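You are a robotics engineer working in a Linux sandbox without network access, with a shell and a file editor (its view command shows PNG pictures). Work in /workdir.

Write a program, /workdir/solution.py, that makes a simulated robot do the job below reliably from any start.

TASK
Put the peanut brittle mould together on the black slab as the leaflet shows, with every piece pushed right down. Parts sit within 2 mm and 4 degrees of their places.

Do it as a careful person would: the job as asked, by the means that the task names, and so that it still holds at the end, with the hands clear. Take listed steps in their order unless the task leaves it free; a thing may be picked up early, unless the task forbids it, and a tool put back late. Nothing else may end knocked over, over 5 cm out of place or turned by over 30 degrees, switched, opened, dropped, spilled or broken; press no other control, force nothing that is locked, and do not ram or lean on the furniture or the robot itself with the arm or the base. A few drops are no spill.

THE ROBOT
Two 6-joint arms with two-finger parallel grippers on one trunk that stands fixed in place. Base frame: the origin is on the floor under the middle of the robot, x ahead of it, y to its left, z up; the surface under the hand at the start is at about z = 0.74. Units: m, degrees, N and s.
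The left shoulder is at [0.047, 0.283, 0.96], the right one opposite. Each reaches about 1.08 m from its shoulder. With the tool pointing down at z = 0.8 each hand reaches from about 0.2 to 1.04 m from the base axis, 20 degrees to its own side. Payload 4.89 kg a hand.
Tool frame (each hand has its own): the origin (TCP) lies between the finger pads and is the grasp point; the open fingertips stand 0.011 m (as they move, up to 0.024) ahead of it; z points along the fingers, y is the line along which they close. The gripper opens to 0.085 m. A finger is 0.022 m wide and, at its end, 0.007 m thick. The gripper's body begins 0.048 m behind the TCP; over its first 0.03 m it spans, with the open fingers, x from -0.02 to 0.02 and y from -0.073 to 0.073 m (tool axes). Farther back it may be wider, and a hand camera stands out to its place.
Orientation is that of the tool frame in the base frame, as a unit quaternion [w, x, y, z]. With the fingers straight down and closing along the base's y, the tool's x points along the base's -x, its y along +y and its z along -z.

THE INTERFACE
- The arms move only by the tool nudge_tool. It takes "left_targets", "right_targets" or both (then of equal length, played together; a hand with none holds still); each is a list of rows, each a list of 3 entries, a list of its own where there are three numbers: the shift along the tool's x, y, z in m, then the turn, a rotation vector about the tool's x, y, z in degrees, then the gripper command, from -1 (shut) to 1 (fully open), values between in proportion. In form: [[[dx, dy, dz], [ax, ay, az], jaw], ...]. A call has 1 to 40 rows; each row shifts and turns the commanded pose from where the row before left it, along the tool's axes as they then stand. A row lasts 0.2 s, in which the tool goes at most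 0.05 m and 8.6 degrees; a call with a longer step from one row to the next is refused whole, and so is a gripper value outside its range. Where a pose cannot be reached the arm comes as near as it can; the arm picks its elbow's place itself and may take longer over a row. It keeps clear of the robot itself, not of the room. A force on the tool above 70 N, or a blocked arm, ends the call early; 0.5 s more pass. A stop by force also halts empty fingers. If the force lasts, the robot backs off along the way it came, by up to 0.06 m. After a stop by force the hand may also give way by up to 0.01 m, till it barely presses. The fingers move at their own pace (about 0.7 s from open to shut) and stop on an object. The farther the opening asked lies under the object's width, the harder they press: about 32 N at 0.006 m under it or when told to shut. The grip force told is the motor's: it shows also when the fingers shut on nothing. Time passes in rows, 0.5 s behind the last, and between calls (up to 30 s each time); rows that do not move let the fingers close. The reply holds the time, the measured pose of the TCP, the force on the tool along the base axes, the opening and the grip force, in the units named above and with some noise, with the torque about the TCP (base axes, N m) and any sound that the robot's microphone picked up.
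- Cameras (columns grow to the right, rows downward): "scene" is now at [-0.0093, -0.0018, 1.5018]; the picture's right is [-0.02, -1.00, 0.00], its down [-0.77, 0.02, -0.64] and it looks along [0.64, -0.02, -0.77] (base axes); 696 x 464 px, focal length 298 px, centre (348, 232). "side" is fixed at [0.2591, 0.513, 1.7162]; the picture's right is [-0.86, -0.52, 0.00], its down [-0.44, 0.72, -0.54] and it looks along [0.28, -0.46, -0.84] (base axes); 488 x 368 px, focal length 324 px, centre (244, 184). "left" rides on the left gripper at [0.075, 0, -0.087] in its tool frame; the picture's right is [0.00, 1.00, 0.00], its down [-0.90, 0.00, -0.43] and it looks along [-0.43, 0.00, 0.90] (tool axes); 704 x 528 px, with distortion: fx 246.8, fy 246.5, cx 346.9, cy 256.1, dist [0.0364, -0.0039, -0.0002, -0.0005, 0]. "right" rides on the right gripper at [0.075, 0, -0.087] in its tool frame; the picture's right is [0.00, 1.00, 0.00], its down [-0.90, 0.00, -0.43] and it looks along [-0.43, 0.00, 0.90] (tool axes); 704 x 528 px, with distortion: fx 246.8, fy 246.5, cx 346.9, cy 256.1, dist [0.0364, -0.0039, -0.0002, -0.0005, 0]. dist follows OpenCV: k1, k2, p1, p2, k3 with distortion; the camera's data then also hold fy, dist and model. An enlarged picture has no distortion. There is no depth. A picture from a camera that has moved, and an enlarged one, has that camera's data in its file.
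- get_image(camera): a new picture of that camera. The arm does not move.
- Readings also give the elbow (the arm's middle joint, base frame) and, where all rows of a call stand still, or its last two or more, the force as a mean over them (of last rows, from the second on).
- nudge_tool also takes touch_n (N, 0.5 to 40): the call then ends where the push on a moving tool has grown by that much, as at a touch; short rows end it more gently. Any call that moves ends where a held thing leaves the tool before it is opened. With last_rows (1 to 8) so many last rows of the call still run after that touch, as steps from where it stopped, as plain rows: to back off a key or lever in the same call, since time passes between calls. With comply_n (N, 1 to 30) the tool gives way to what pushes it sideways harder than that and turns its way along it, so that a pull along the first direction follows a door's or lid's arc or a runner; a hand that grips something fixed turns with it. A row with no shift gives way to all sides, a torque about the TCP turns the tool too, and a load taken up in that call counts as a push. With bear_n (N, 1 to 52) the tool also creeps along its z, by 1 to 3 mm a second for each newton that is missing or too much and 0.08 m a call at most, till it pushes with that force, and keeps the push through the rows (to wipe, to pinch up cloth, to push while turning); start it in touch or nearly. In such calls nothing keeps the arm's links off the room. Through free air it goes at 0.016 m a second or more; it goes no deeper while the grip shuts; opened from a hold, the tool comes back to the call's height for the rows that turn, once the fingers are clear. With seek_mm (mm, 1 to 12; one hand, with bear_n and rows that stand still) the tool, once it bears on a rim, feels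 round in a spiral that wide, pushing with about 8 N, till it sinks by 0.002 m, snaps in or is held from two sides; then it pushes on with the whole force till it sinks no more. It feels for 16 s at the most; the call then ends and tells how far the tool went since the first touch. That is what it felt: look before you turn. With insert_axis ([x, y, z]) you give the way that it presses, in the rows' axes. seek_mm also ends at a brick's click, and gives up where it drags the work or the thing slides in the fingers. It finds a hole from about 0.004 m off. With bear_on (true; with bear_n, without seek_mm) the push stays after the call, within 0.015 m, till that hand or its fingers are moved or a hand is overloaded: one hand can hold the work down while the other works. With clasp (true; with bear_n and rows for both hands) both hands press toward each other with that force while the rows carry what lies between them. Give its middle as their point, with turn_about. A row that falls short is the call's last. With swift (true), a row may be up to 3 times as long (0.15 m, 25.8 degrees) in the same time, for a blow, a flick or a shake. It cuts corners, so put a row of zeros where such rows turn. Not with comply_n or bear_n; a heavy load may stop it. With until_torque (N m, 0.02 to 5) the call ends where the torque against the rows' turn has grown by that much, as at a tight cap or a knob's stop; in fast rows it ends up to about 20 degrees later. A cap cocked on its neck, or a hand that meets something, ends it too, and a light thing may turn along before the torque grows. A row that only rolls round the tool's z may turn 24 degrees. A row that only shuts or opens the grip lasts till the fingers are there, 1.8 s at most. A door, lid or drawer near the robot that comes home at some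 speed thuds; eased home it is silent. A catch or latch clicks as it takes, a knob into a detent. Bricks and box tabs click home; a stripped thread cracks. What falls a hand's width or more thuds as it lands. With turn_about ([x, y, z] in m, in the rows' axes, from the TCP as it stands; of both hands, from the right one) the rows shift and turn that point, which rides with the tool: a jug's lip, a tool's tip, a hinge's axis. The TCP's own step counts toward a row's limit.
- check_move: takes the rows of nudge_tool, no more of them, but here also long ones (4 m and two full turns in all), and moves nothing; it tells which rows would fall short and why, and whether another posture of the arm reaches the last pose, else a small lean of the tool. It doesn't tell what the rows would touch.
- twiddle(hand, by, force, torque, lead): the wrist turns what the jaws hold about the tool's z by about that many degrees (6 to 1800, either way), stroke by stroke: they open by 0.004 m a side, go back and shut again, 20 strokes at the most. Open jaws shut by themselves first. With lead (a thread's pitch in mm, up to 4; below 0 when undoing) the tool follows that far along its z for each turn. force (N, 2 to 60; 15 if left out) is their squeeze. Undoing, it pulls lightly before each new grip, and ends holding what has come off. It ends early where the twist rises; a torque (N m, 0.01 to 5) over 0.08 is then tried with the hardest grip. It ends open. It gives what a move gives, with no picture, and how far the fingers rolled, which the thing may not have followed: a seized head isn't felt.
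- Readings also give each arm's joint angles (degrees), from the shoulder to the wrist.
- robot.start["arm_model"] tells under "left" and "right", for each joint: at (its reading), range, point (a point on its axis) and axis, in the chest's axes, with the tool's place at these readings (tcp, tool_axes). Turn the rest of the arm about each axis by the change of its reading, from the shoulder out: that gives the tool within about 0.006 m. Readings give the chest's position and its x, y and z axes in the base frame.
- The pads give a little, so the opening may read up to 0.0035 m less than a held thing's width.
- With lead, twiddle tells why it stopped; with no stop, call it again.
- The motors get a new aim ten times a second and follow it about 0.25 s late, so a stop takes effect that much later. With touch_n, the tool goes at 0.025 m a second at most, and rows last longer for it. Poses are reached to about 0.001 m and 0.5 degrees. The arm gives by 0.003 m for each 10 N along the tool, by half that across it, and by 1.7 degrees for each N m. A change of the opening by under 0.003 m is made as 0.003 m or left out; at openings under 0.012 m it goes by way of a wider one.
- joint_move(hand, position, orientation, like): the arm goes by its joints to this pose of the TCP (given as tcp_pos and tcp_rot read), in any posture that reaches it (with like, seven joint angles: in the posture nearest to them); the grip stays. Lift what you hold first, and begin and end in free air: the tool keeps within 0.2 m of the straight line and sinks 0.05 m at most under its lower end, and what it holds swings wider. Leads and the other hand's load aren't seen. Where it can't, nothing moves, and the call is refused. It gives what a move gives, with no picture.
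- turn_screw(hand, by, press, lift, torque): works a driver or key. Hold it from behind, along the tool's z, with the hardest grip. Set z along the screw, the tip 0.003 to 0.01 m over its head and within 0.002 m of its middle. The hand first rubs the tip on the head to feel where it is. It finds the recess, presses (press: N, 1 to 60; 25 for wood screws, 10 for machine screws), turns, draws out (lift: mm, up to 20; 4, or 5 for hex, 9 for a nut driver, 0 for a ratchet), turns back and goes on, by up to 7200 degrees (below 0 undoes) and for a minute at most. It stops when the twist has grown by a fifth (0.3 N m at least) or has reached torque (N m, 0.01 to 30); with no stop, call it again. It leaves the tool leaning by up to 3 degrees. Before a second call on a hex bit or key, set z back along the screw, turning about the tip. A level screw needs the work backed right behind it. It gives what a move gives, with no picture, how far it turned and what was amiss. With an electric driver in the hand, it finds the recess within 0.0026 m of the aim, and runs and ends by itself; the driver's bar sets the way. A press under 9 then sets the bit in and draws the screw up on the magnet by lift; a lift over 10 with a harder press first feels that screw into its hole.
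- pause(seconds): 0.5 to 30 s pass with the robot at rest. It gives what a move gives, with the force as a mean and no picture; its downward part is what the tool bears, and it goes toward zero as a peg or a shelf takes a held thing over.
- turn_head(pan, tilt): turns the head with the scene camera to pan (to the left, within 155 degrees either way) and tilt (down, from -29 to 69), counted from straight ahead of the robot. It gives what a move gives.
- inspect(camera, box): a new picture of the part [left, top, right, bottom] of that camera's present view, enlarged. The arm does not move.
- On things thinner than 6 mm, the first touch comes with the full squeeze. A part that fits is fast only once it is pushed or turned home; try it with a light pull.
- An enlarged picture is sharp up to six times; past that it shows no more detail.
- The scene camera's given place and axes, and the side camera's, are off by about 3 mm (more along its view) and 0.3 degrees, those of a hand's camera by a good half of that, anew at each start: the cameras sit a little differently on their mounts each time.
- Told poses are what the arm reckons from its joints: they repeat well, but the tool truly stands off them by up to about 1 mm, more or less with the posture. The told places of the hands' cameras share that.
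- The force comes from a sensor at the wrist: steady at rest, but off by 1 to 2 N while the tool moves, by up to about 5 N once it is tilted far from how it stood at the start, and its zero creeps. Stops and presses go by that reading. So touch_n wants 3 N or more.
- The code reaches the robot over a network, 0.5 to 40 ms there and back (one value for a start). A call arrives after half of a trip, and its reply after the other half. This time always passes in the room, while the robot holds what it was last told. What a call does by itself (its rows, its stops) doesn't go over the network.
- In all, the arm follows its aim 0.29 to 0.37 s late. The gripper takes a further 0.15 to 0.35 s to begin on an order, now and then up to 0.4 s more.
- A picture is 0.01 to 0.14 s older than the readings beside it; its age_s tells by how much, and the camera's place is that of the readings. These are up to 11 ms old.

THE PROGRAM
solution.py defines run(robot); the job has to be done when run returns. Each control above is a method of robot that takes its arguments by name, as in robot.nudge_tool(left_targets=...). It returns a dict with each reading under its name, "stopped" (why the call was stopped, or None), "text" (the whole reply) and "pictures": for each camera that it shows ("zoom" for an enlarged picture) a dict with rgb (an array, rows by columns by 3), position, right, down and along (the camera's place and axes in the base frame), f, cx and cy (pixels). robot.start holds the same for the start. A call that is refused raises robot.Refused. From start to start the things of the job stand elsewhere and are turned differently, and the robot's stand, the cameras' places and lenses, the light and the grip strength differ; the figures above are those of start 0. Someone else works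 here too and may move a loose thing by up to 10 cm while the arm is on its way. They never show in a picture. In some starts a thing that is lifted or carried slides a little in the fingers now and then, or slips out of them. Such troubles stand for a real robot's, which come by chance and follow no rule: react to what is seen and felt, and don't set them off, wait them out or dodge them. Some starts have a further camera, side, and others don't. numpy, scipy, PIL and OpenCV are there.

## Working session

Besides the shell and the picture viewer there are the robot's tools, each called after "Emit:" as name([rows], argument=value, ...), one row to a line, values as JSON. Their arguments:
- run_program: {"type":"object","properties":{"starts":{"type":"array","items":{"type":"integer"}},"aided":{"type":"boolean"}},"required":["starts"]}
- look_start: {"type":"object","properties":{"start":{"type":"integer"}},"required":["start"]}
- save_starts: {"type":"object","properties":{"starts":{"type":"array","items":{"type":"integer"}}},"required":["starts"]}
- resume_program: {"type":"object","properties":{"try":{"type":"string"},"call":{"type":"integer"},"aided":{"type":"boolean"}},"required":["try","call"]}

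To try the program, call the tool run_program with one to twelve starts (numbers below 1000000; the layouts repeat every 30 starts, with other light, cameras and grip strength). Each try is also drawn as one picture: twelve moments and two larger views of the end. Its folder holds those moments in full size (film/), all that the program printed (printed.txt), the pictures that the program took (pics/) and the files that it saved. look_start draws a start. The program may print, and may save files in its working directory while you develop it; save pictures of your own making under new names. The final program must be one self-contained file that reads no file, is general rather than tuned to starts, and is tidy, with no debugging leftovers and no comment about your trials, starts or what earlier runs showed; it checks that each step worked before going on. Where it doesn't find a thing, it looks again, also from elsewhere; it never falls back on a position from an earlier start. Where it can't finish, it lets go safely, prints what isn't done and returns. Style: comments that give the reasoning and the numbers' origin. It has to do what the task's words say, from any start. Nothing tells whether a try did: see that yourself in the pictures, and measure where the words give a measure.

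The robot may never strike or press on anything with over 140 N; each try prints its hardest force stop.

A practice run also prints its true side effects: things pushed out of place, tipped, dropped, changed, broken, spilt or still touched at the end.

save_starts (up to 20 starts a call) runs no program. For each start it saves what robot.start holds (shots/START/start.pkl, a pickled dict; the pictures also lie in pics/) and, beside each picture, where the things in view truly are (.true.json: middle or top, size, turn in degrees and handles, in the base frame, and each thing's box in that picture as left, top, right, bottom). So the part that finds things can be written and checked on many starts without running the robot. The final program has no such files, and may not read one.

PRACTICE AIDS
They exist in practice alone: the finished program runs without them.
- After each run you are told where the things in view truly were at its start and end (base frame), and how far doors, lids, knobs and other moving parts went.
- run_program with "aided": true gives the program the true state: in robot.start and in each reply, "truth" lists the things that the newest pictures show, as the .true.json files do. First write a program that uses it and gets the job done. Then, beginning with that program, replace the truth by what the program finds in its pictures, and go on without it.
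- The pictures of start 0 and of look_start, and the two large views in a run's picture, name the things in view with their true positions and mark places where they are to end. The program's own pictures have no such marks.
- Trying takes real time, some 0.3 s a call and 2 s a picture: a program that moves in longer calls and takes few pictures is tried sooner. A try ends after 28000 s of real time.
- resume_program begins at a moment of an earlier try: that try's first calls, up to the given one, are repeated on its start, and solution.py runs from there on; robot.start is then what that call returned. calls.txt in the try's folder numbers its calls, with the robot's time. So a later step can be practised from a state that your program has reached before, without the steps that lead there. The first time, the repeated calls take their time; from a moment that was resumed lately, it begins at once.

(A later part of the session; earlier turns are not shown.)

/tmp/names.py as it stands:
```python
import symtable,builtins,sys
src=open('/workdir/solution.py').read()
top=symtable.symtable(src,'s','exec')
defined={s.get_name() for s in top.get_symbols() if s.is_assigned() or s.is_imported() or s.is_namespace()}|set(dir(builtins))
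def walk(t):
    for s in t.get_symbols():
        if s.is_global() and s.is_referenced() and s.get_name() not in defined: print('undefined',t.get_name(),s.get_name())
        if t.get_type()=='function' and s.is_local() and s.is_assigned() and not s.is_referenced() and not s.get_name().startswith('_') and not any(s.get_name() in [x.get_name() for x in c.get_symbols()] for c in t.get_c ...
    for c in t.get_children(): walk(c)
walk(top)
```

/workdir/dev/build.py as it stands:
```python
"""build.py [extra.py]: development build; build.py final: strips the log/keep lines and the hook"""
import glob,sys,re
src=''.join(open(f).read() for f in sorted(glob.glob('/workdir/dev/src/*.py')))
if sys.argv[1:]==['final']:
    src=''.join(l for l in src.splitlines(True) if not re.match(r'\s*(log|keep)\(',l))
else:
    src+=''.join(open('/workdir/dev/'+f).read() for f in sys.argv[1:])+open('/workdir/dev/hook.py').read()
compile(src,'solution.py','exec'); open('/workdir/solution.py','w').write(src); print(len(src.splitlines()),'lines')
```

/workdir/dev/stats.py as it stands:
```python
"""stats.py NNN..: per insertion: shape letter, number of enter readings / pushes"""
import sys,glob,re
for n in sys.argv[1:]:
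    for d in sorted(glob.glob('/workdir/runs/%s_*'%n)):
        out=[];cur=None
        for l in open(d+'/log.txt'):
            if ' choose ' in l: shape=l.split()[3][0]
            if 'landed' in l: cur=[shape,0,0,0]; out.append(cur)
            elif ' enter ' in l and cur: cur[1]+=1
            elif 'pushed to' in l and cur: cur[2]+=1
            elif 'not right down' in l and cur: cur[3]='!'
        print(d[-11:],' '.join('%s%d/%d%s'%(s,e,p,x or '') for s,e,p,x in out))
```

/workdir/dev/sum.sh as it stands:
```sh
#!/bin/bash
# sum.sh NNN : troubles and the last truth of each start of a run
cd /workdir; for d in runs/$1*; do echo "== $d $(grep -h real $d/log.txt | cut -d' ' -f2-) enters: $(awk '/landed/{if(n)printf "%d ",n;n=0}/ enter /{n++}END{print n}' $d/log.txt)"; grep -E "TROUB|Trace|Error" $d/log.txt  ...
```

Emit:
run_program(starts=[105,106,107,108,109,120,121,122,123,124], aided=true)

```text
start 105: the program ran to its end; ended at 1878 s after 848 calls; force stops 0; side effects: none; picture: runs/058_start105/film.png
truly, at the start (base frame, m): stone slab middle [0.573, -0.019, 0.759], turned -92.0 degrees; grooved rail middle [0.658, 0.385, 0.762], turned 11.0 degrees; grooved rail middle [0.602, 0.297, 0.764], turned 170.0 degrees; long divider middle [0.594, 0.249, 0.764], turned -10.0 degrees; long divider middle [0.587, 0.206, 0.764], turned -10.0 degrees; end wall middle [0.577, -0.41, 0.764], turned 0.0 degrees; end wall middle [0.561, -0.512, 0.76], turned 65.0 degrees; short divider middle [0.577, -0.213, 0.764], turned 0.0 degrees; short divider middle [0.577, -0.252, 0.764], turned 0.0 degrees; short divider middle [0.577, -0.291, 0.764], turned 0.0 degrees; short divider middle [0.577, -0.33, 0.764], turned 0.0 degrees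; short divider middle [0.577, -0.369, 0.764], turned 0.0 degrees; leaflet middle [0.87, -0.02, 0.873], turned -90.0 degrees; divider board middle [0.577, -0.333, 0.75], turned -90.0 degrees; rail board middle [0.599, 0.279, 0.75], turned -100.0 degrees
truly, at the end (base frame, m): stone slab middle [0.574, -0.018, 0.759], turned -92.0 degrees; grooved rail middle [0.501, -0.016, 0.772], turned 88.0 degrees; grooved rail middle [0.648, -0.021, 0.772], turned -92.0 degrees; long divider middle [0.553, -0.017, 0.772], turned 88.0 degrees; long divider middle [0.596, -0.019, 0.772], turned 88.0 degrees; end wall middle [0.578, 0.09, 0.772], turned -2.0 degrees; end wall middle [0.571, -0.126, 0.772], turned -2.0 degrees; short divider middle [0.577, 0.052, 0.772], turned -2.0 degrees; short divider middle [0.576, 0.017, 0.772], turned -2.0 degrees; short divider middle [0.572, -0.088, 0.772], turned 178.0 degrees; short divider middle [0.575, -0.018, 0.772], turned -2.0 degrees; short divider middle [0.573, -0.053, 0.772], turned -2.0 degrees; rail board middle [0.6, 0.281, 0.75], turned -100.0 degrees; napkin middle [0.357, -0.729, 0.755], its own corners [[0.382, -0.704, 0.74], [0.426, -0.764, 0.759], [0.369, -0.86, 0.741], [0.245, -0.639, 0.741]], 38% lying open; divider board middle [0.577, -0.331, 0.75], turned -90.0 degrees

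start 106: the program ran to its end; ended at 1601 s after 713 calls; force stops 0; side effects: none; picture: runs/058_start106/film.png
truly, at the start (base frame, m): stone slab middle [0.65, 0.134, 0.759], turned -88.0 degrees; grooved rail middle [0.698, 0.555, 0.754], turned -3.0 degrees; grooved rail middle [0.665, 0.438, 0.764], turned 180.0 degrees; long divider middle [0.665, 0.39, 0.764], turned 0.0 degrees; long divider middle [0.665, 0.346, 0.764], turned 0.0 degrees; end wall middle [0.621, -0.33, 0.764], turned 1.0 degrees; end wall middle [0.581, -0.39, 0.754], turned 170.0 degrees; short divider middle [0.637, -0.07, 0.764], turned 6.0 degrees; short divider middle [0.641, -0.109, 0.764], turned 6.0 degrees; short divider middle [0.645, -0.148, 0.764], turned 6.0 degrees; short divider middle [0.65, -0.187, 0.764], turned 6.0 degrees; short divider middle [0.654, -0.225, 0.764], turned 6.0 degrees; divider board middle [0.65, -0.19, 0.75], turned -84.0 degrees; rail board middle [0.665, 0.42, 0.75], turned -90.0 degrees; leaflet middle [0.92, 0.13, 0.873], turned -90.0 degrees
truly, at the end (base frame, m): stone slab middle [0.652, 0.134, 0.759], turned -88.0 degrees; grooved rail middle [0.58, 0.132, 0.772], turned 92.0 degrees; grooved rail middle [0.726, 0.138, 0.772], turned -88.0 degrees; long divider middle [0.674, 0.135, 0.772], turned -88.0 degrees; long divider middle [0.632, 0.134, 0.772], turned -88.0 degrees; end wall middle [0.657, 0.027, 0.772], turned 2.0 degrees; end wall middle [0.649, 0.242, 0.772], turned -178.0 degrees; short divider middle [0.65, 0.204, 0.772], turned 2.0 degrees; short divider middle [0.652, 0.17, 0.772], turned 2.0 degrees; short divider middle [0.653, 0.135, 0.772], turned 2.0 degrees; short divider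 middle [0.654, 0.1, 0.772], turned 2.0 degrees; short divider middle [0.656, 0.065, 0.772], turned 2.0 degrees; napkin middle [0.406, -0.579, 0.755], its own corners [[0.432, -0.554, 0.74], [0.476, -0.614, 0.759], [0.418, -0.71, 0.741], [0.295, -0.489, 0.741]], 38% lying open; rail board middle [0.665, 0.421, 0.75], turned -90.0 degrees; divider board middle [0.65, -0.191, 0.75], turned -84.0 degrees

start 107: the program ran to its end; ended at 1648 s after 744 calls; force stops 0; side effects: none; picture: runs/058_start107/film.png
truly, at the start (base frame, m): stone slab middle [0.551, 0.137, 0.759], turned -93.0 degrees; grooved rail middle [0.547, 0.58, 0.761], turned -143.0 degrees; grooved rail middle [0.595, 0.448, 0.764], turned 177.0 degrees; long divider middle [0.593, 0.401, 0.764], turned -3.0 degrees; long divider middle [0.591, 0.357, 0.764], turned -3.0 degrees; end wall middle [0.585, -0.385, 0.754], turned 176.0 degrees; end wall middle [0.462, -0.315, 0.745], turned -98.0 degrees; short divider middle [0.57, -0.066, 0.764], turned 1.0 degrees; short divider middle [0.571, -0.105, 0.764], turned 1.0 degrees; short divider middle [0.572, -0.144, 0.764], turned 1.0 degrees; short divider middle [0.573, -0.183, 0.764], turned 1.0 degrees; short divider middle [0.574, -0.222, 0.764], turned 1.0 degrees; divider board middle [0.573, -0.186, 0.75], turned -89.0 degrees; rail board middle [0.594, 0.43, 0.75], turned -93.0 degrees; leaflet middle [0.869, 0.091, 0.873], turned -89.0 degrees
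truly, at the end (base frame, m): stone slab middle [0.553, 0.138, 0.759], turned -92.0 degrees; grooved rail middle [0.48, 0.141, 0.772], turned 87.0 degrees; grooved rail middle [0.626, 0.135, 0.772], turned -92.0 degrees; long divider middle [0.532, 0.139, 0.772], turned 88.0 degrees; long divider middle [0.574, 0.137, 0.772], turned 88.0 degrees; end wall middle [0.558, 0.246, 0.772], turned 178.0 degrees; end wall middle [0.548, 0.03, 0.772], turned 177.0 degrees; short divider middle [0.556, 0.208, 0.772], turned -3.0 degrees; short divider middle [0.55, 0.068, 0.772], turned -2.0 degrees; short divider middle [0.555, 0.173, 0.772], turned -3.0 degrees; short divider middle [0.553, 0.138, 0.772], turned -2.0 degrees; short divider middle [0.552, 0.103, 0.772], turned -2.0 degrees; rail board middle [0.594, 0.43, 0.75], turned -93.0 degrees; napkin middle [0.356, -0.579, 0.755], its own corners [[0.382, -0.554, 0.74], [0.426, -0.614, 0.759], [0.368, -0.71, 0.741], [0.245, -0.489, 0.741]], 38% lying open; divider board middle [0.573, -0.183, 0.75], turned -88.0 degrees

start 108: the program ran to its end; ended at 1470 s after 656 calls; force stops 0; side effects: none; picture: runs/058_start108/film.png
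truly, at the start (base frame, m): stone slab middle [0.625, 0.125, 0.759], turned -83.0 degrees; grooved rail middle [0.597, 0.579, 0.761], turned 151.0 degrees; grooved rail middle [0.644, 0.46, 0.764], turned -169.0 degrees; long divider middle [0.653, 0.413, 0.764], turned 11.0 degrees; long divider middle [0.661, 0.369, 0.764], turned 11.0 degrees; end wall middle [0.625, -0.272, 0.764], turned 0.0 degrees; end wall middle [0.609, -0.389, 0.76], turned -85.0 degrees; short divider middle [0.625, -0.075, 0.764], turned 0.0 degrees; short divider middle [0.625, -0.114, 0.764], turned 0.0 degrees; short divider middle [0.625, -0.153, 0.764], turned 0.0 degrees; short divider middle [0.625, -0.192, 0.764], turned 0.0 degrees; short divider middle [0.625, -0.231, 0.764], turned 0.0 degrees; divider board middle [0.625, -0.195, 0.75], turned -90.0 degrees; rail board middle [0.647, 0.442, 0.75], turned -79.0 degrees; leaflet middle [0.92, 0.13, 0.873], turned -90.0 degrees; napkin middle [0.406, -0.579, 0.755], its own corners [[0.432, -0.554, 0.74], [0.476, -0.614, 0.759], [0.418, -0.71, 0.741], [0.295, -0.489, 0.741]], 38% lying open
truly, at the end (base frame, m): stone slab middle [0.626, 0.126, 0.759], turned -83.0 degrees; grooved rail middle [0.554, 0.117, 0.772], turned -83.0 degrees; grooved rail middle [0.699, 0.135, 0.772], turned -83.0 degrees; long divider middle [0.606, 0.124, 0.772], turned -83.0 degrees; long divider middle [0.648, 0.129, 0.772], turned -83.0 degrees; end wall middle [0.614, 0.233, 0.772], turned 7.0 degrees; end wall middle [0.64, 0.019, 0.772], turned 7.0 degrees; short divider middle [0.618, 0.195, 0.772], turned 7.0 degrees; short divider middle [0.622, 0.161, 0.772], turned 7.0 degrees; short divider middle [0.627, 0.126, 0.772],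 turned 7.0 degrees; short divider middle [0.631, 0.091, 0.772], turned 7.0 degrees; short divider middle [0.635, 0.057, 0.772], turned -173.0 degrees; napkin middle [0.406, -0.579, 0.755], its own corners [[0.432, -0.554, 0.74], [0.476, -0.614, 0.759], [0.418, -0.71, 0.741], [0.295, -0.489, 0.741]], 38% lying open; rail board middle [0.647, 0.442, 0.75], turned -79.0 degrees; divider board middle [0.625, -0.202, 0.75], turned -90.0 degrees

start 109: the program ran to its end; ended at 1698 s after 759 calls; force stops 0; side effects: none; picture: runs/058_start109/film.png
truly, at the start (base frame, m): stone slab middle [0.647, 0.041, 0.759], turned -97.0 degrees; grooved rail middle [0.694, 0.455, 0.761], turned -24.0 degrees; grooved rail middle [0.682, 0.348, 0.764], turned -180.0 degrees; long divider middle [0.683, 0.3, 0.764], turned 0.0 degrees; long divider middle [0.683, 0.256, 0.764], turned 0.0 degrees; end wall middle [0.671, -0.367, 0.764], turned 0.0 degrees; end wall middle [0.721, -0.451, 0.754], turned -174.0 degrees; short divider middle [0.671, -0.17, 0.764], turned 0.0 degrees; short divider middle [0.671, -0.209, 0.764], turned 0.0 degrees; short divider middle [0.671, -0.248, 0.764], turned 0.0 degrees; short divider middle [0.671, -0.287, 0.764], turned 0.0 degrees; short divider middle [0.671, -0.326, 0.764], turned 0.0 degrees; divider board middle [0.671, -0.29, 0.75], turned -90.0 degrees; rail board middle [0.682, 0.33, 0.75], turned -90.0 degrees; leaflet middle [0.963, 0.048, 0.873], turned -89.0 degrees
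truly, at the end (base frame, m): stone slab middle [0.649, 0.041, 0.759], turned -97.0 degrees; grooved rail middle [0.722, 0.032, 0.772], turned -97.0 degrees; grooved rail middle [0.577, 0.051, 0.772], turned 83.0 degrees; long divider middle [0.628, 0.044, 0.772], turned 83.0 degrees; long divider middle [0.67, 0.039, 0.772], turned 83.0 degrees; end wall middle [0.663, 0.148, 0.772], turned -7.0 degrees; end wall middle [0.635, -0.066, 0.772], turned 172.0 degrees; short divider middle [0.658, 0.111, 0.772], turned -8.0 degrees; short divider middle [0.641, -0.028, 0.772], turned -7.0 degrees; short divider middle [0.654, 0.076, 0.772], turned -7.0 degrees; short divider middle [0.649, 0.042, 0.772], turned -7.0 degrees; short divider middle [0.645, 0.007, 0.772], turned -7.0 degrees; napkin middle [0.456, -0.679, 0.755], its own corners [[0.482, -0.654, 0.74], [0.526, -0.714, 0.759], [0.468, -0.81, 0.741], [0.345, -0.589, 0.741]], 38% lying open; rail board middle [0.682, 0.331, 0.75], turned -90.0 degrees; divider board middle [0.671, -0.292, 0.75], turned -90.0 degrees

start 120: the program ran to its end; ended at 1435 s after 631 calls; force stops 0; side effects: none; picture: runs/058_start120/film.png
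truly, at the start (base frame, m): stone slab middle [0.603, 0.045, 0.759], turned -88.0 degrees; grooved rail middle [0.663, 0.458, 0.76], turned -18.0 degrees; grooved rail middle [0.651, 0.349, 0.764], turned 179.0 degrees; long divider middle [0.649, 0.301, 0.764], turned -1.0 degrees; long divider middle [0.648, 0.257, 0.764], turned -1.0 degrees; end wall middle [0.637, -0.372, 0.764], turned -8.0 degrees; end wall middle [0.588, -0.479, 0.759], turned 44.0 degrees; short divider middle [0.664, -0.177, 0.764], turned -8.0 degrees; short divider middle [0.659, -0.216, 0.764], turned -8.0 degrees; short divider middle [0.653, -0.255, 0.764], turned -8.0 degrees; short divider middle [0.648, -0.293, 0.764], turned -8.0 degrees; short divider middle [0.642, -0.332, 0.764], turned -8.0 degrees; divider board middle [0.647, -0.296, 0.75], turned -98.0 degrees; rail board middle [0.65, 0.331, 0.75], turned -91.0 degrees; napkin middle [0.406, -0.679, 0.755], its own corners [[0.432, -0.654, 0.74], [0.476, -0.714, 0.759], [0.418, -0.81, 0.741], [0.295, -0.589, 0.741]], 38% lying open
truly, at the end (base frame, m): stone slab middle [0.605, 0.045, 0.759], turned -88.0 degrees; grooved rail middle [0.532, 0.042, 0.772], turned 92.0 degrees; grooved rail middle [0.678, 0.048, 0.772], turned -88.0 degrees; long divider middle [0.584, 0.044, 0.772], turned -88.0 degrees; long divider middle [0.626, 0.046, 0.772], turned -88.0 degrees; end wall middle [0.601, 0.153, 0.772], turned 3.0 degrees; end wall middle [0.609, -0.063, 0.772], turned 2.0 degrees; short divider middle [0.608, -0.025, 0.772], turned -178.0 degrees; short divider middle [0.602, 0.115, 0.772], turned 2.0 degrees; short divider middle [0.604, 0.08, 0.772], turned 2.0 degrees; short divider middle [0.605,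 0.045, 0.772], turned 3.0 degrees; short divider middle [0.606, 0.01, 0.772], turned 3.0 degrees; napkin middle [0.406, -0.679, 0.755], its own corners [[0.432, -0.654, 0.74], [0.476, -0.714, 0.759], [0.418, -0.81, 0.741], [0.295, -0.589, 0.741]], 38% lying open; rail board middle [0.65, 0.331, 0.75], turned -91.0 degrees; divider board middle [0.649, -0.287, 0.75], turned -98.0 degrees

start 121: the program ran to its end; ended at 1435 s after 645 calls; force stops 0; side effects: none; picture: runs/058_start121/film.png
truly, at the start (base frame, m): stone slab middle [0.562, 0.095, 0.759], turned -94.0 degrees; grooved rail middle [0.607, 0.446, 0.764], turned -1.0 degrees; grooved rail middle [0.606, 0.395, 0.764], turned 179.0 degrees; long divider middle [0.605, 0.347, 0.764], turned -1.0 degrees; long divider middle [0.604, 0.303, 0.764], turned -1.0 degrees; end wall middle [0.572, -0.429, 0.745], turned -134.0 degrees; end wall middle [0.64, -0.392, 0.762], turned 84.0 degrees; short divider middle [0.597, -0.108, 0.764], turned -5.0 degrees; short divider middle [0.594, -0.147, 0.764], turned -5.0 degrees; short divider middle [0.591, -0.186, 0.764], turned -5.0 degrees; short divider middle [0.587, -0.225, 0.764], turned -5.0 degrees; short divider middle [0.584, -0.264, 0.764], turned -5.0 degrees; divider board middle [0.587, -0.228, 0.75], turned -95.0 degrees; rail board middle [0.605, 0.377, 0.75], turned -91.0 degrees; leaflet middle [0.87, 0.08, 0.873], turned -90.0 degrees
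truly, at the end (base frame, m): stone slab middle [0.563, 0.096, 0.759], turned -94.0 degrees; grooved rail middle [0.636, 0.091, 0.772], turned -94.0 degrees; grooved rail middle [0.491, 0.101, 0.772], turned 86.0 degrees; long divider middle [0.543, 0.097, 0.772], turned 86.0 degrees; long divider middle [0.585, 0.094, 0.772], turned 86.0 degrees; end wall middle [0.571, 0.204, 0.772], turned -4.0 degrees; end wall middle [0.557, -0.012, 0.772], turned 176.0 degrees; short divider middle [0.568, 0.166, 0.772], turned -4.0 degrees; short divider middle [0.566, 0.131, 0.772], turned -4.0 degrees; short divider middle [0.564, 0.096, 0.772], turned -4.0 degrees; short divider middle [0.562, 0.061, 0.772], turned -4.0 degrees; short divider middle [0.559, 0.026, 0.772], turned -4.0 degrees; rail board middle [0.605, 0.377, 0.75], turned -91.0 degrees; napkin middle [0.357, -0.629, 0.755], its own corners [[0.382, -0.604, 0.74], [0.426, -0.664, 0.759], [0.369, -0.76, 0.741], [0.245, -0.539, 0.741]], 38% lying open; divider board middle [0.588, -0.223, 0.75], turned -95.0 degrees

start 122: the program ran to its end; ended at 1636 s after 706 calls; force stops 0; side effects: none; picture: runs/058_start122/film.png
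truly, at the start (base frame, m): stone slab middle [0.609, 0.121, 0.759], turned -91.0 degrees; grooved rail middle [0.626, 0.526, 0.762], turned 165.0 degrees; grooved rail middle [0.632, 0.432, 0.764], turned -175.0 degrees; long divider middle [0.636, 0.384, 0.764], turned 5.0 degrees; long divider middle [0.639, 0.34, 0.764], turned 5.0 degrees; end wall middle [0.729, -0.353, 0.745], turned -129.0 degrees; end wall middle [0.572, -0.388, 0.754], turned 136.0 degrees; short divider middle [0.628, -0.075, 0.764], turned 2.0 degrees; short divider middle [0.629, -0.114, 0.764], turned 2.0 degrees; short divider middle [0.631, -0.153, 0.764], turned 2.0 degrees; short divider middle [0.633, -0.192, 0.764], turned 2.0 degrees; short divider middle [0.634, -0.231, 0.764], turned 2.0 degrees; divider board middle [0.633, -0.195, 0.75], turned -88.0 degrees; rail board middle [0.633, 0.414, 0.75], turned -85.0 degrees; leaflet middle [0.92, 0.13, 0.873], turned -90.0 degrees; napkin middle [0.406, -0.579, 0.755], its own corners [[0.432, -0.554, 0.74], [0.476, -0.614, 0.759], [0.418, -0.71, 0.741], [0.295, -0.489, 0.741]], 38% lying open
truly, at the end (base frame, m): stone slab middle [0.611, 0.121, 0.759], turned -91.0 degrees; grooved rail middle [0.538, 0.122, 0.772], turned 89.0 degrees; grooved rail middle [0.684, 0.121, 0.772], turned -91.0 degrees; long divider middle [0.59, 0.122, 0.772], turned 89.0 degrees; long divider middle [0.632, 0.121, 0.772], turned 89.0 degrees; end wall middle [0.61, 0.013, 0.772], turned -1.0 degrees; end wall middle [0.612, 0.229, 0.772], turned 179.0 degrees; short divider middle [0.612, 0.191, 0.772], turned -1.0 degrees; short divider middle [0.611, 0.156, 0.772], turned -1.0 degrees; short divider middle [0.611, 0.121, 0.772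], turned -1.0 degrees; short divider middle [0.611, 0.086, 0.772], turned -1.0 degrees; short divider middle [0.61, 0.051, 0.772], turned 0.0 degrees; napkin middle [0.406, -0.579, 0.755], its own corners [[0.432, -0.554, 0.74], [0.476, -0.614, 0.759], [0.418, -0.71, 0.741], [0.295, -0.489, 0.741]], 38% lying open; rail board middle [0.632, 0.409, 0.75], turned -86.0 degrees; divider board middle [0.633, -0.204, 0.75], turned -87.0 degrees

start 123: the program ran to its end; ended at 1872 s after 834 calls; force stops 0; side effects: none; picture: runs/058_start123/film.png
truly, at the start (base frame, m): stone slab middle [0.744, 0.13, 0.759], turned -85.0 degrees; grooved rail middle [0.665, 0.538, 0.761], turned -25.0 degrees; grooved rail middle [0.744, 0.432, 0.764], turned -178.0 degrees; long divider middle [0.746, 0.384, 0.764], turned 2.0 degrees; long divider middle [0.747, 0.34, 0.764], turned 2.0 degrees; end wall middle [0.749, -0.354, 0.762], turned -100.0 degrees; end wall middle [0.665, -0.387, 0.754], turned 135.0 degrees; short divider middle [0.725, -0.075, 0.764], turned 0.0 degrees; short divider middle [0.725, -0.114, 0.764], turned 0.0 degrees; short divider middle [0.725, -0.153, 0.764], turned 0.0 degrees; short divider middle [0.725, -0.192, 0.764], turned 0.0 degrees; short divider middle [0.725, -0.231, 0.764], turned 0.0 degrees; rail board middle [0.745, 0.414, 0.75], turned -88.0 degrees; divider board middle [0.725, -0.195, 0.75], turned -90.0 degrees; leaflet middle [1.016, 0.127, 0.873], turned -88.0 degrees; napkin middle [0.506, -0.579, 0.755], its own corners [[0.532, -0.554, 0.74], [0.576, -0.614, 0.759], [0.518, -0.71, 0.741], [0.395, -0.489, 0.741]], 38% lying open
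truly, at the end (base frame, m): stone slab middle [0.747, 0.131, 0.759], turned -85.0 degrees; grooved rail middle [0.675, 0.124, 0.772], turned 96.0 degrees; grooved rail middle [0.82, 0.138, 0.772], turned -85.0 degrees; long divider middle [0.727, 0.13, 0.772], turned -84.0 degrees; long divider middle [0.768, 0.133, 0.772], turned -84.0 degrees; end wall middle [0.737, 0.239, 0.772], turned -174.0 degrees; end wall middle [0.758, 0.024, 0.772], turned -174.0 degrees; short divider middle [0.741, 0.201, 0.772], turned 6.0 degrees; short divider middle [0.745, 0.166, 0.772], turned 6.0 degrees; short divider middle [0.748, 0.131, 0.772], turned 6.0 degrees; short divider middle [0.751, 0.097, 0.772], turned 6.0 degrees; short divider middle [0.755, 0.062, 0.772], turned 6.0 degrees; napkin middle [0.506, -0.579, 0.755], its own corners [[0.532, -0.554, 0.74], [0.576, -0.614, 0.759], [0.518, -0.71, 0.741], [0.395, -0.489, 0.741]], 38% lying open

start 124: the program ran to its end; ended at 1871 s after 824 calls; force stops 3, the hardest at 70 N; side effects: none; picture: runs/058_start124/film.png
truly, at the start (base frame, m): stone slab middle [0.596, -0.035, 0.759], turned -91.0 degrees; grooved rail middle [0.629, 0.438, 0.751], turned 13.0 degrees; grooved rail middle [0.597, 0.306, 0.764], turned -179.0 degrees; long divider middle [0.598, 0.258, 0.764], turned 1.0 degrees; long divider middle [0.598, 0.214, 0.764], turned 1.0 degrees; end wall middle [0.496, -0.425, 0.764], turned 4.0 degrees; end wall middle [0.551, -0.551, 0.754], turned -32.0 degrees; short divider middle [0.575, -0.226, 0.764], turned 1.0 degrees; short divider middle [0.575, -0.264, 0.764], turned 1.0 degrees; short divider middle [0.575, -0.303, 0.764], turned 1.0 degrees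; short divider middle [0.575, -0.342, 0.764], turned 1.0 degrees; short divider middle [0.575, -0.381, 0.764], turned 1.0 degrees; divider board middle [0.575, -0.345, 0.75], turned -89.0 degrees; rail board middle [0.597, 0.288, 0.75], turned -89.0 degrees; leaflet middle [0.871, -0.042, 0.873], turned -90.0 degrees
truly, at the end (base frame, m): stone slab middle [0.599, -0.035, 0.759], turned -91.0 degrees; grooved rail middle [0.526, -0.033, 0.772], turned -91.0 degrees; grooved rail middle [0.672, -0.036, 0.772], turned -91.0 degrees; long divider middle [0.578, -0.034, 0.772], turned 89.0 degrees; long divider middle [0.62, -0.035, 0.772], turned 89.0 degrees; end wall middle [0.601, 0.073, 0.772], turned -1.0 degrees; end wall middle [0.598, -0.142, 0.772], turned -1.0 degrees; short divider middle [0.601, 0.035, 0.772], turned -1.0 degrees; short divider middle [0.6, 0.0, 0.772], turned -1.0 degrees; short divider middle [0.6, -0.034, 0.772], turned -1.0 degrees; short divider middle [0.599, -0.069, 0.772], turned -1.0 degrees; short divider middle [0.598, -0.104, 0.772], turned -1.0 degrees; rail board middle [0.597, 0.288, 0.75], turned -89.0 degrees; napkin middle [0.357, -0.729, 0.755], its own corners [[0.382, -0.704, 0.74], [0.426, -0.764, 0.759], [0.369, -0.86, 0.741], [0.245, -0.639, 0.741]], 38% lying open; divider board middle [0.566, -0.341, 0.75], turned -86.0 degrees
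```

```bash
cd /workdir; dev/sum.sh 058; python3 dev/stats.py 058; grep -h ' room' runs/058*/log.txt; grep -c 'drag ' runs/058*/log.txt; grep -c 'set down' runs/058*/log.txt; cat dev/t36.py
```

```text
== runs/058_start105 real 3120 cpu 118 sim 1878.2 enters: 1 1 1 1 2 2 1 1 1 1 1
[35] TROUBLE dropped on purpose
[55] TROUBLE the rail has slipped out of the fingers
[327] TROUBLE dropped on purpose
[443] TROUBLE the short divider has slipped out of the fingers
[462] TROUBLE dropped on purpose
[671] TROUBLE the fingers did not get the short divider
TRUE [0.574, -0.018] r0(0 1 0 t0) r1(1 -0 0 t0) e2(0 0 0 t0) e3(-0 1 0 t1) l4(0 1 0 t0) l5(-0 -0 0 t0) s6(-0 1 0 t0) s7(-0 1 0 t0) s8(-0 1 0 t1) s9(0 0 0 t0) s10(0 0 0 t0)
== runs/058_start106 real 3334 cpu 55 sim 1600.5 enters: 1 1 1 1 2 2 1 1 1 1 1
[143] TROUBLE dropped on purpose
[269] TROUBLE dropped on purpose
[470] TROUBLE dropped on purpose
TRUE [0.652, 0.134] r0(-1 1 0 t0) r1(-1 1 0 t0) e2(0 1 0 t0) e3(-1 1 0 t0) l4(-0 1 0 t0) l5(-1 1 0 t0) s6(-0 1 0 t0) s7(-1 1 0 t0) s8(-1 1 0 t0) s9(-1 1 0 t0) s10(-1 1 0 t0)
== runs/058_start107 real 3229 cpu 65 sim 1647.8 enters: 1 1 1 1 2 2 1 1 1 1 1
[61] TROUBLE dropped on purpose
[284] TROUBLE dropped on purpose
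[420] TROUBLE the short divider has slipped out of the fingers
[439] TROUBLE dropped on purpose
TRUE [0.553, 0.138] r0(-0 0 0 t0) r1(0 -0 0 t0) e2(0 0 0 t0) e3(-0 -0 0 t2) l4(0 0 0 t0) l5(-0 -0 0 t1) s6(-0 -0 0 t0) s7(-0 0 0 t0) s8(0 -0 0 t0) s9(0 1 0 t0) s10(0 0 0 t0)
== runs/058_start108 real 2441 cpu 57 sim 1469.9 enters: 1 1 1 1 2 2 1 1 1 1 1
[55] TROUBLE the rail is not where it was
[269] TROUBLE dropped on purpose
[365] TROUBLE the short divider has slipped out of the fingers
[384] TROUBLE dropped on purpose
[501] TROUBLE dropped on purpose
TRUE [0.626, 0.126] r0(-0 1 0 t0) r1(1 0 0 t180) e2(1 1 0 t1) e3(-1 1 0 t0) l4(-0 1 0 t1) l5(-0 1 0 t1) s6(1 0 0 t0) s7(-0 0 0 t0) s8(0 1 0 t1) s9(0 1 0 t1) s10(-0 1 0 t1)
== runs/058_start109 real 3041 cpu 84 sim 1697.8 enters: 1 1 1 1 2 2 1 1 1 1 1
[29] TROUBLE the rail is not where it was
[48] TROUBLE dropped on purpose
[344] TROUBLE dropped on purpose
[412] TROUBLE the fingers did not get the short divider
[428] TROUBLE the fingers did not get the short divider
[493] TROUBLE dropped on purpose
TRUE [0.649, 0.041] r0(-1 1 0 t0) r1(-1 0 0 t0) e2(1 0 0 t0) e3(-1 -0 0 t1) l4(-1 0 0 t1) l5(-0 -0 0 t0) s6(-1 -0 0 t0) s7(-0 0 0 t0) s8(-1 -0 0 t0) s9(-1 0 0 t0) s10(-1 1 0 t0)
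== runs/058_start120 real 2265 cpu 58 sim 1435.0 enters: 1 1 1 1 2 2 1 1 1 1 1
[61] TROUBLE dropped on purpose
[312] TROUBLE dropped on purpose
[440] TROUBLE dropped on purpose
TRUE [0.605, 0.045] r0(-0 0 0 t0) r1(0 -0 0 t0) e2(0 0 0 t1) e3(-0 -0 0 t0) l4(-0 0 0 t1) l5(0 -0 0 t0) s6(-0 -0 0 t0) s7(-0 0 0 t0) s8(0 -0 0 t1) s9(0 -0 0 t1) s10(0 0 0 t1)
== runs/058_start121 real 2889 cpu 50 sim 1434.8 enters: 1 1 1 1 2 2 1 1 1 1 1
[29] TROUBLE the rail is not where it was
[101] TROUBLE dropped on purpose
[181] TROUBLE dropped on purpose
[434] TROUBLE dropped on purpose
TRUE [0.563, 0.096] r0(0 0 0 t0) r1(-0 1 0 t0) e2(0 1 0 t0) e3(-0 1 0 t2) l4(1 1 0 t1) l5(0 1 0 t0) s6(-0 0 0 t0) s7(-0 1 0 t1) s8(-0 1 0 t0) s9(-0 1 0 t0) s10(0 1 0 t0)
== runs/058_start122 real 2545 cpu 88 sim 1635.6 enters: 1 1 1 1 2 2 1 1 1 1 1
[35] TROUBLE dropped on purpose
[110] TROUBLE dropped on purpose
[280] TROUBLE the end wall has slipped out of the fingers
[503] TROUBLE dropped on purpose
TRUE [0.611, 0.121] r0(-1 -0 0 t0) r1(-0 -0 0 t0) e2(0 0 0 t0) e3(-0 -0 0 t1) l4(-0 -0 0 t1) l5(-1 -0 0 t1) s6(-0 0 0 t0) s7(0 -0 0 t0) s8(0 -0 0 t0) s9(-0 0 0 t1) s10(0 -0 0 t0)
== runs/058_start123 real 4844 cpu 56 sim 1872.3 enters: 1 1 1 1 2 2 1 1 1 1 1
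[35] TROUBLE dropped on purpose
[110] TROUBLE dropped on purpose
[388] TROUBLE dropped on purpose
TRUE [0.747, 0.131] r0(-0 0 0 t0) r1(0 1 0 t0) e2(0 0 0 t2) e3(-1 1 0 t0) l4(-0 0 0 t1) l5(-1 1 0 t1) s6(-0 1 0 t0) s7(-0 1 0 t0) s8(0 1 0 t0) s9(-1 1 0 t0) s10(-1 1 0 t1)
== runs/058_start124 real 3940 cpu 73 sim 1870.9 enters: 1 1 1 1 2 2 1 1 1 3 1 1
[97] TROUBLE the end wall does not come free
[116] TROUBLE dropped on purpose
[204] TROUBLE dropped on purpose
[377] TROUBLE dropped on purpose
[539] TROUBLE the short divider is not right down
TRUE [0.599, -0.035] r0(-0 0 0 t0) r1(-1 -0 0 t180) e2(0 0 0 t0) e3(-1 1 0 t0) l4(-0 -0 0 t0) l5(-1 -0 0 t1) s6(-0 1 0 t0) s7(-0 0 0 t1) s8(-1 1 0 t1) s9(-1 1 0 t1) s10(-1 0 0 t0)
58_start105 r1/1 r1/1 e1/1 e1/1 l2/3 l2/1 s1/1 s1/1 s1/1 s1/1 s1/1
58_start106 r1/1 r1/1 e1/3 e1/1 l2/1 l2/1 s1/1 s1/1 s1/1 s1/1 s1/1
58_start107 r1/1 r1/1 e1/1 e1/1 l2/1 l2/1 s1/1 s1/1 s1/1 s1/1 s1/1
58_start108 r1/1 r1/1 e1/1 e1/3 l2/1 l2/2 s1/1 s1/1 s1/1 s1/1 s1/1
58_start109 r1/1 r1/1 e1/1 e1/1 l2/1 l2/1 s1/1 s1/1 s1/3 s1/1 s1/1
58_start120 r1/1 r1/1 e1/1 e1/1 l2/1 l2/1 s1/1 s1/1 s1/1 s1/1 s1/1
58_start121 r1/1 r1/1 e1/1 e1/1 l2/1 l2/1 s1/1 s1/1 s1/1 s1/1 s1/1
58_start122 r1/1 r1/1 e1/1 e1/1 l2/1 l2/1 s1/1 s1/1 s1/1 s1/1 s1/1
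58_start123 r1/1 r1/1 e1/1 e1/3 l2/1 l2/1 s1/1 s1/1 s1/1 s1/1 s1/1
58_start124 r1/1 r1/1 e1/1 e1/1 l2/1 l2/1 s1/1 s1/1 s1/1 s3/3! s1/3 s1/3
[9] room 0.203 0.598
[9] room 0.175 0.594
[9] room 0.223 0.592
[9] room 0.201 0.604
[9] room 0.223 0.588
[9] room 0.221 0.584
[9] room 0.215 0.584
[9] room 0.217 0.608
[9] room 0.179 0.598
[9] room 0.181 0.614
runs/058_start105/log.txt:5
runs/058_start106/log.txt:1
runs/058_start107/log.txt:0
runs/058_start108/log.txt:0
runs/058_start109/log.txt:3
runs/058_start120/log.txt:2
runs/058_start121/log.txt:0
runs/058_start122/log.txt:7
runs/058_start123/log.txt:0
runs/058_start124/log.txt:2
runs/058_start105/log.txt:0
runs/058_start106/log.txt:0
runs/058_start107/log.txt:0
runs/058_start108/log.txt:0
runs/058_start109/log.txt:0
runs/058_start120/log.txt:0
runs/058_start121/log.txt:0
runs/058_start122/log.txt:0
runs/058_start123/log.txt:0
runs/058_start124/log.txt:0
"""all replies that speak of leaning or blocked arms"""
import pickle,glob,re,sys
for f in sorted(glob.glob('/workdir/runs/0*/calls.pkl')):
    try: c=pickle.load(open(f,'rb'))
    except Exception as e: continue
    for n,(name,k,r) in enumerate(c):
        t=r.get('text','')
        for l in t.split('\n'):
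            if re.search('leant|blocked|brush|touched|bump',l): print(f.split('/')[3],n,l[:140],r.get('left_joint angles'),r.get('left_tcp_pos'))
```

```bash
cd /workdir; sed -i "s#runs/0\*/calls#runs/'+(sys.argv[1] if sys.argv[1:] else '0')+'*/calls#" dev/t36.py; python3 dev/t36.py 058 | cut -c1-200 | head -20; grep -n -B8 -A14 'does not come free' runs/058_start124/log.txt | cut -c1-190; grep -n -B22 -A22 'not right down' runs/058_start124/log.txt | cut -c1-190; grep STOP runs/058_start124/log.txt
```

```text
47-[85]    pressed 1 -0.5 -0.5
48-[88] mould [0.86 0.79] r(0.5 0.0|0.73) r(0.9 0.0|0.78)
49-[88]    TRUE [0.596, -0.035] r0(-1 -0 0 t0) r1(-1 -0 0 t180)
50-[88] choose right end wall      [ 496.4 -426.9  763.5] yaw    4.09 pitch  0.14 roll   0.18 cost 4.4 hold [ 0.  0. 19.] [ 0.  0. -1.] 0.026 False
51-[90]    measure [90] end wall      [ 496.2 -426.1  762.8] yaw    4.07 pitch  1.06 roll   0.16 moved [-0.1  0.8 -0.7] [0.76 0.75 0.95]
52-[92]    measure [92] end wall      [ 496.  -425.6  762.9] yaw    4.06 pitch  0.86 roll   0.14 moved [-0.1  0.6  0.1] [0.76 0.6  0.95]
53-[95]    shut 0.0099 [0.0003 0.0003 0.0189]
54-[96]    weight [ 0.2 -0.3  5.1]
55:[97] TROUBLE the end wall does not come free
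56-[106] board divider board [ 566.2 -345.8  745. ] yaw  -85.41 pitch  0.00 roll  -0.00 [0.65 0.73]
57-[106]    gone short divider [ 575.5 -302.9  763.4] yaw    4.43 pitch  0.33 roll   0.83 0.0
58-[106]    gone short divider [ 586.9 -262.8  763.6] yaw    4.39 pitch  0.18 roll   1.17 3.0
59-[106]    found end wall      [ 496.5 -429.3  763.8] yaw    6.12 pitch  0.47 roll   0.28 6.7
60-[106]    found short divider [ 563.9 -303.7  763.1] yaw    4.63 pitch -0.20 roll   0.90 5.8
61-[106]    found short divider [ 560.6 -264.7  763.3] yaw    4.54 pitch  0.10 roll   1.18 5.8
62-[106] choose right end wall      [ 551.7 -552.6  753.8] yaw  -31.86 pitch -0.01 roll  -0.22 cost 5.6 hold [ 0.  0. 19.] [ 0.  0. -1.] 0.026 False
63-[108]    measure [108] end wall      [ 551.5 -552.2  752.8] yaw  -31.86 pitch  1.11 roll  -0.21 moved [-0.3  0.3 -1.1] [0.85 0.69 0.95]
64-[110]    measure [110] end wall      [ 551.5 -551.7  752.7] yaw  -31.83 pitch  0.80 roll  -0.22 moved [-0.3  0.5 -0. ] [0.85 0.65 0.95]
65-[113]    shut 0.0099 [-0.0011 -0.0001  0.0184]
66-[114]    weight [0.1 0.  0.7]
67-[114]    DROP at row 12 of 24
68-[116]    FELL ([0.581, -0.279, 0.761], 59, 5.0)
69-[116] TROUBLE dropped on purpose
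226-[484]    measure [484] short divider [ 596.3 -338.1  764.4] yaw    4.45 pitch  0.43 roll  -0.31 moved [0.  2.  0.2] [0.75 0.   0.95]
227-[486]    measure [486] short divider [ 596.2 -337.6  764.4] yaw    4.54 pitch  0.42 roll  -0.29 moved [-0.   0.5  0. ] [0.68 0.33 0.95]
228-[489]    shut 0.0029 [-0.0001  0.0004  0.0185]
229-[490]    weight [-0.4 -0.1  0.7]
230-[492]    line up: arm [-0.08  1.39 -0.74] [-0.06  0.09  0.1 ] met 0.67
231-[492]       in hand [-0.    0.1   0.31] [0.   0.01 0.16] [0.77 0.32]
232-[495]    landed [  0.5   6.4 -29.5] [0.28 0.06 0.26] true [28, 57] g177:29 
233-[499]    enter [0.4 0.4 0.8] [-0.1  0.3 -3.2] 4.0 true [26, 57] g177:29 
234-[500]    enter [-1.3  0.1  1.6] [ 0.  -0.5 -2.9] 2.8 true [25, 57] g177:29 
235-[501]    enter [-3.3  0.2  2. ] [-0.3 -0.  -0.6] 1.6 true [25, 57] g177:29 
236-[502]    pushed to 8.7 [-4.4, -3.8, 28.0] true [10, 60] g177:29 
237-[503]    pushed to 8.3 [-4.0, -4.0, 28.6] true [10, 60] g177:29 
238-[504]    pushed to 8.3 [-3.9, -4.0, 27.9] true [10, 60] g177:29 
239-[510]    pressed 9 17.3 17.0
240-[513]    pressed 9 17.4 16.8
241-[516]    pressed 9 17.3 17.1
242-[520]    pressed 9 11.4 4.6
243-[524]    pressed 9 4.6 -0.7
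244-[528]    pressed 9 -1.1 -4.9
245-[532]    pressed 9 23.2 22.7
246-[535]    pressed 9 23.2 22.5
247-[538]    pressed 9 22.9 22.5
248:[539] TROUBLE the short divider is not right down
249-[544] slab slab          [598.6 -35.6 749. ] yaw  -90.89 pitch  0.00 roll  -0.00 [0.87 0.69]
250-[550]    found short divider [578.7 -69.7 792.1] yaw   -0.99 pitch -8.76 roll  -0.50 6.6
251-[550] mould [0.85 0.7 ] r(0.7 0.0|0.68) r(0.6 0.0|0.58) e(0.4 0.0|0.70) e(0.6 0.0|0.72) l(1.0 0.0|0.71) l(0.8 0.0|0.73) s(0.6 0.0|0.80) s(0.4 0.0|0.83) s(0.4 0.0|0.76)
252-[550]    TRUE [0.597, -0.035] r0(-0 1 0 t0) r1(-1 -0 0 t177) e2(0 0 0 t0) e3(-1 1 0 t1) l4(-0 1 0 t1) l5(-1 1 0 t1) s6(-0 1 0 t0) s7(-0 0 0 t0) s8(-1 1 0 t0) s9(-1 -19 21 t9)
253-[550] choose right short divider [578.7 -69.7 792.1] yaw   -0.99 pitch -8.76 roll  -0.50 cost 1.2 hold [ 0.  0. 23.] [ 0.  0. -1.] 0.019 False
254-[552]    measure [552] short divider [577.8 -69.6 792.6] yaw   -1.01 pitch -8.36 roll  -0.51 moved [-1.   0.1  0.4] [0.85 0.59 0.95]
255-[554]    measure [554] short divider [578.1 -69.5 792.4] yaw   -0.98 pitch -8.47 roll  -0.33 moved [ 0.3  0.1 -0.1] [0.85 0.68 0.95]
256-[557]    shut 0.0029 [-0.0002  0.0003  0.0232]
257-[559]    hold 4 left [562] sank 0.3 [  2.4   1.9 -44.2] 2
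258-[563]    weight [-0.1  0.2  0.4]
259-[567]    line up: arm [-0.55 -0.24 -0.66] [-0.02  0.02  0.05] met 0.66
260-[567]       in hand [-0.02  0.07  0.2 ] [0.   0.04 0.11] [0.75 0.52]
261-[570]    landed [  0.    6.2 -29.2] [-0.37 -0.45  0.1 ] true [28, 56] g177:29 
262-[574]    enter [-0.1 -0.   3. ] [ 0.6 -0.2 -0.3] -0.8 true [25, 53] g177:29 
263-[575]    pushed to 8.8 [-8.6, -1.0, 27.5] true [6, 53] g178:29 e2:31 
264-[576]    pushed to 7.9 [-5.8, -0.6, 24.5] true [7, 52] g178:29 e2:30 
265-[577]    pushed to 7.6 [-5.7, -1.2, 24.7] true [7, 51] g178:29 e2:30 
266-[583]    pressed 9 14.6 -0.7
267-[586]    pressed 9 -0.4 -0.6
268-[589] mould [0.86 0.79] r(0.8 0.0|0.73) r(0.3 0.0|0.66) e(0.3 0.0|0.76) e(0.6 0.0|0.62) l(1.0 0.0|0.68) l(0.9 0.0|0.79) s(0.7 0.0|0.83) s(0.4 0.0|0.84) s(0.4 0.0|0.78) s(0.3 0.0|0.82)
269-[589]    TRUE [0.597, -0.035] r0(-0 1 0 t0) r1(-1 -0 0 t177) e2(-1 1 0 t0) e3(-1 1 0 t1) l4(-0 1 0 t1) l5(-1 1 0 t1) s6(-0 1 0 t0) s7(-0 0 0 t0) s8(-1 1 0 t0) s9(-1 1 0 t1)
270-[589] choose right short divider [ 572.7 -381.2  764.2] yaw -175.38 pitch -0.33 roll   0.42 cost 3.8 hold [ 0.  0. 19.] [ 0.  0. -1.] 0.019 False
[690]       STOP t 1555.6 stopped in row 3 (left hand): the force on the tool passed its limit at 70 N (the readings are from after the 
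[771]    hold 0 left [772]       STOP t 1751.9 stopped in row 6 (left hand): the force on the tool passed its limit at 70 N (the readings are from after the 
[773]       STOP t 1753.6 stopped in row 6 (left hand): the force on the tool passed its limit at 70 N (the readings are from after the 
```

```bash
cd /workdir; python3 dev/build.py final; python3 /tmp/names.py | grep undefined; cp solution.py dev/final_059.py; tail -12 solution.py; md5sum solution.py
```

```text
1966 lines
                    self.park(hand)
            except (Trouble, self.robot.Refused) as trouble:
                print(f"The {hand.side} hand could not withdraw: {trouble}")


def run(robot):
    job = Job(robot)
    trouble = job.assemble()
    job.withdraw()
    if trouble:
        print(f"Not done, since {trouble}.  Not in the mould:",
              ", ".join(seat.shape.name for seat in SEATS if seat not in job.seated) or "nothing")
e1dd424e6caf389b8303376cf5c9cf61  solution.py
```

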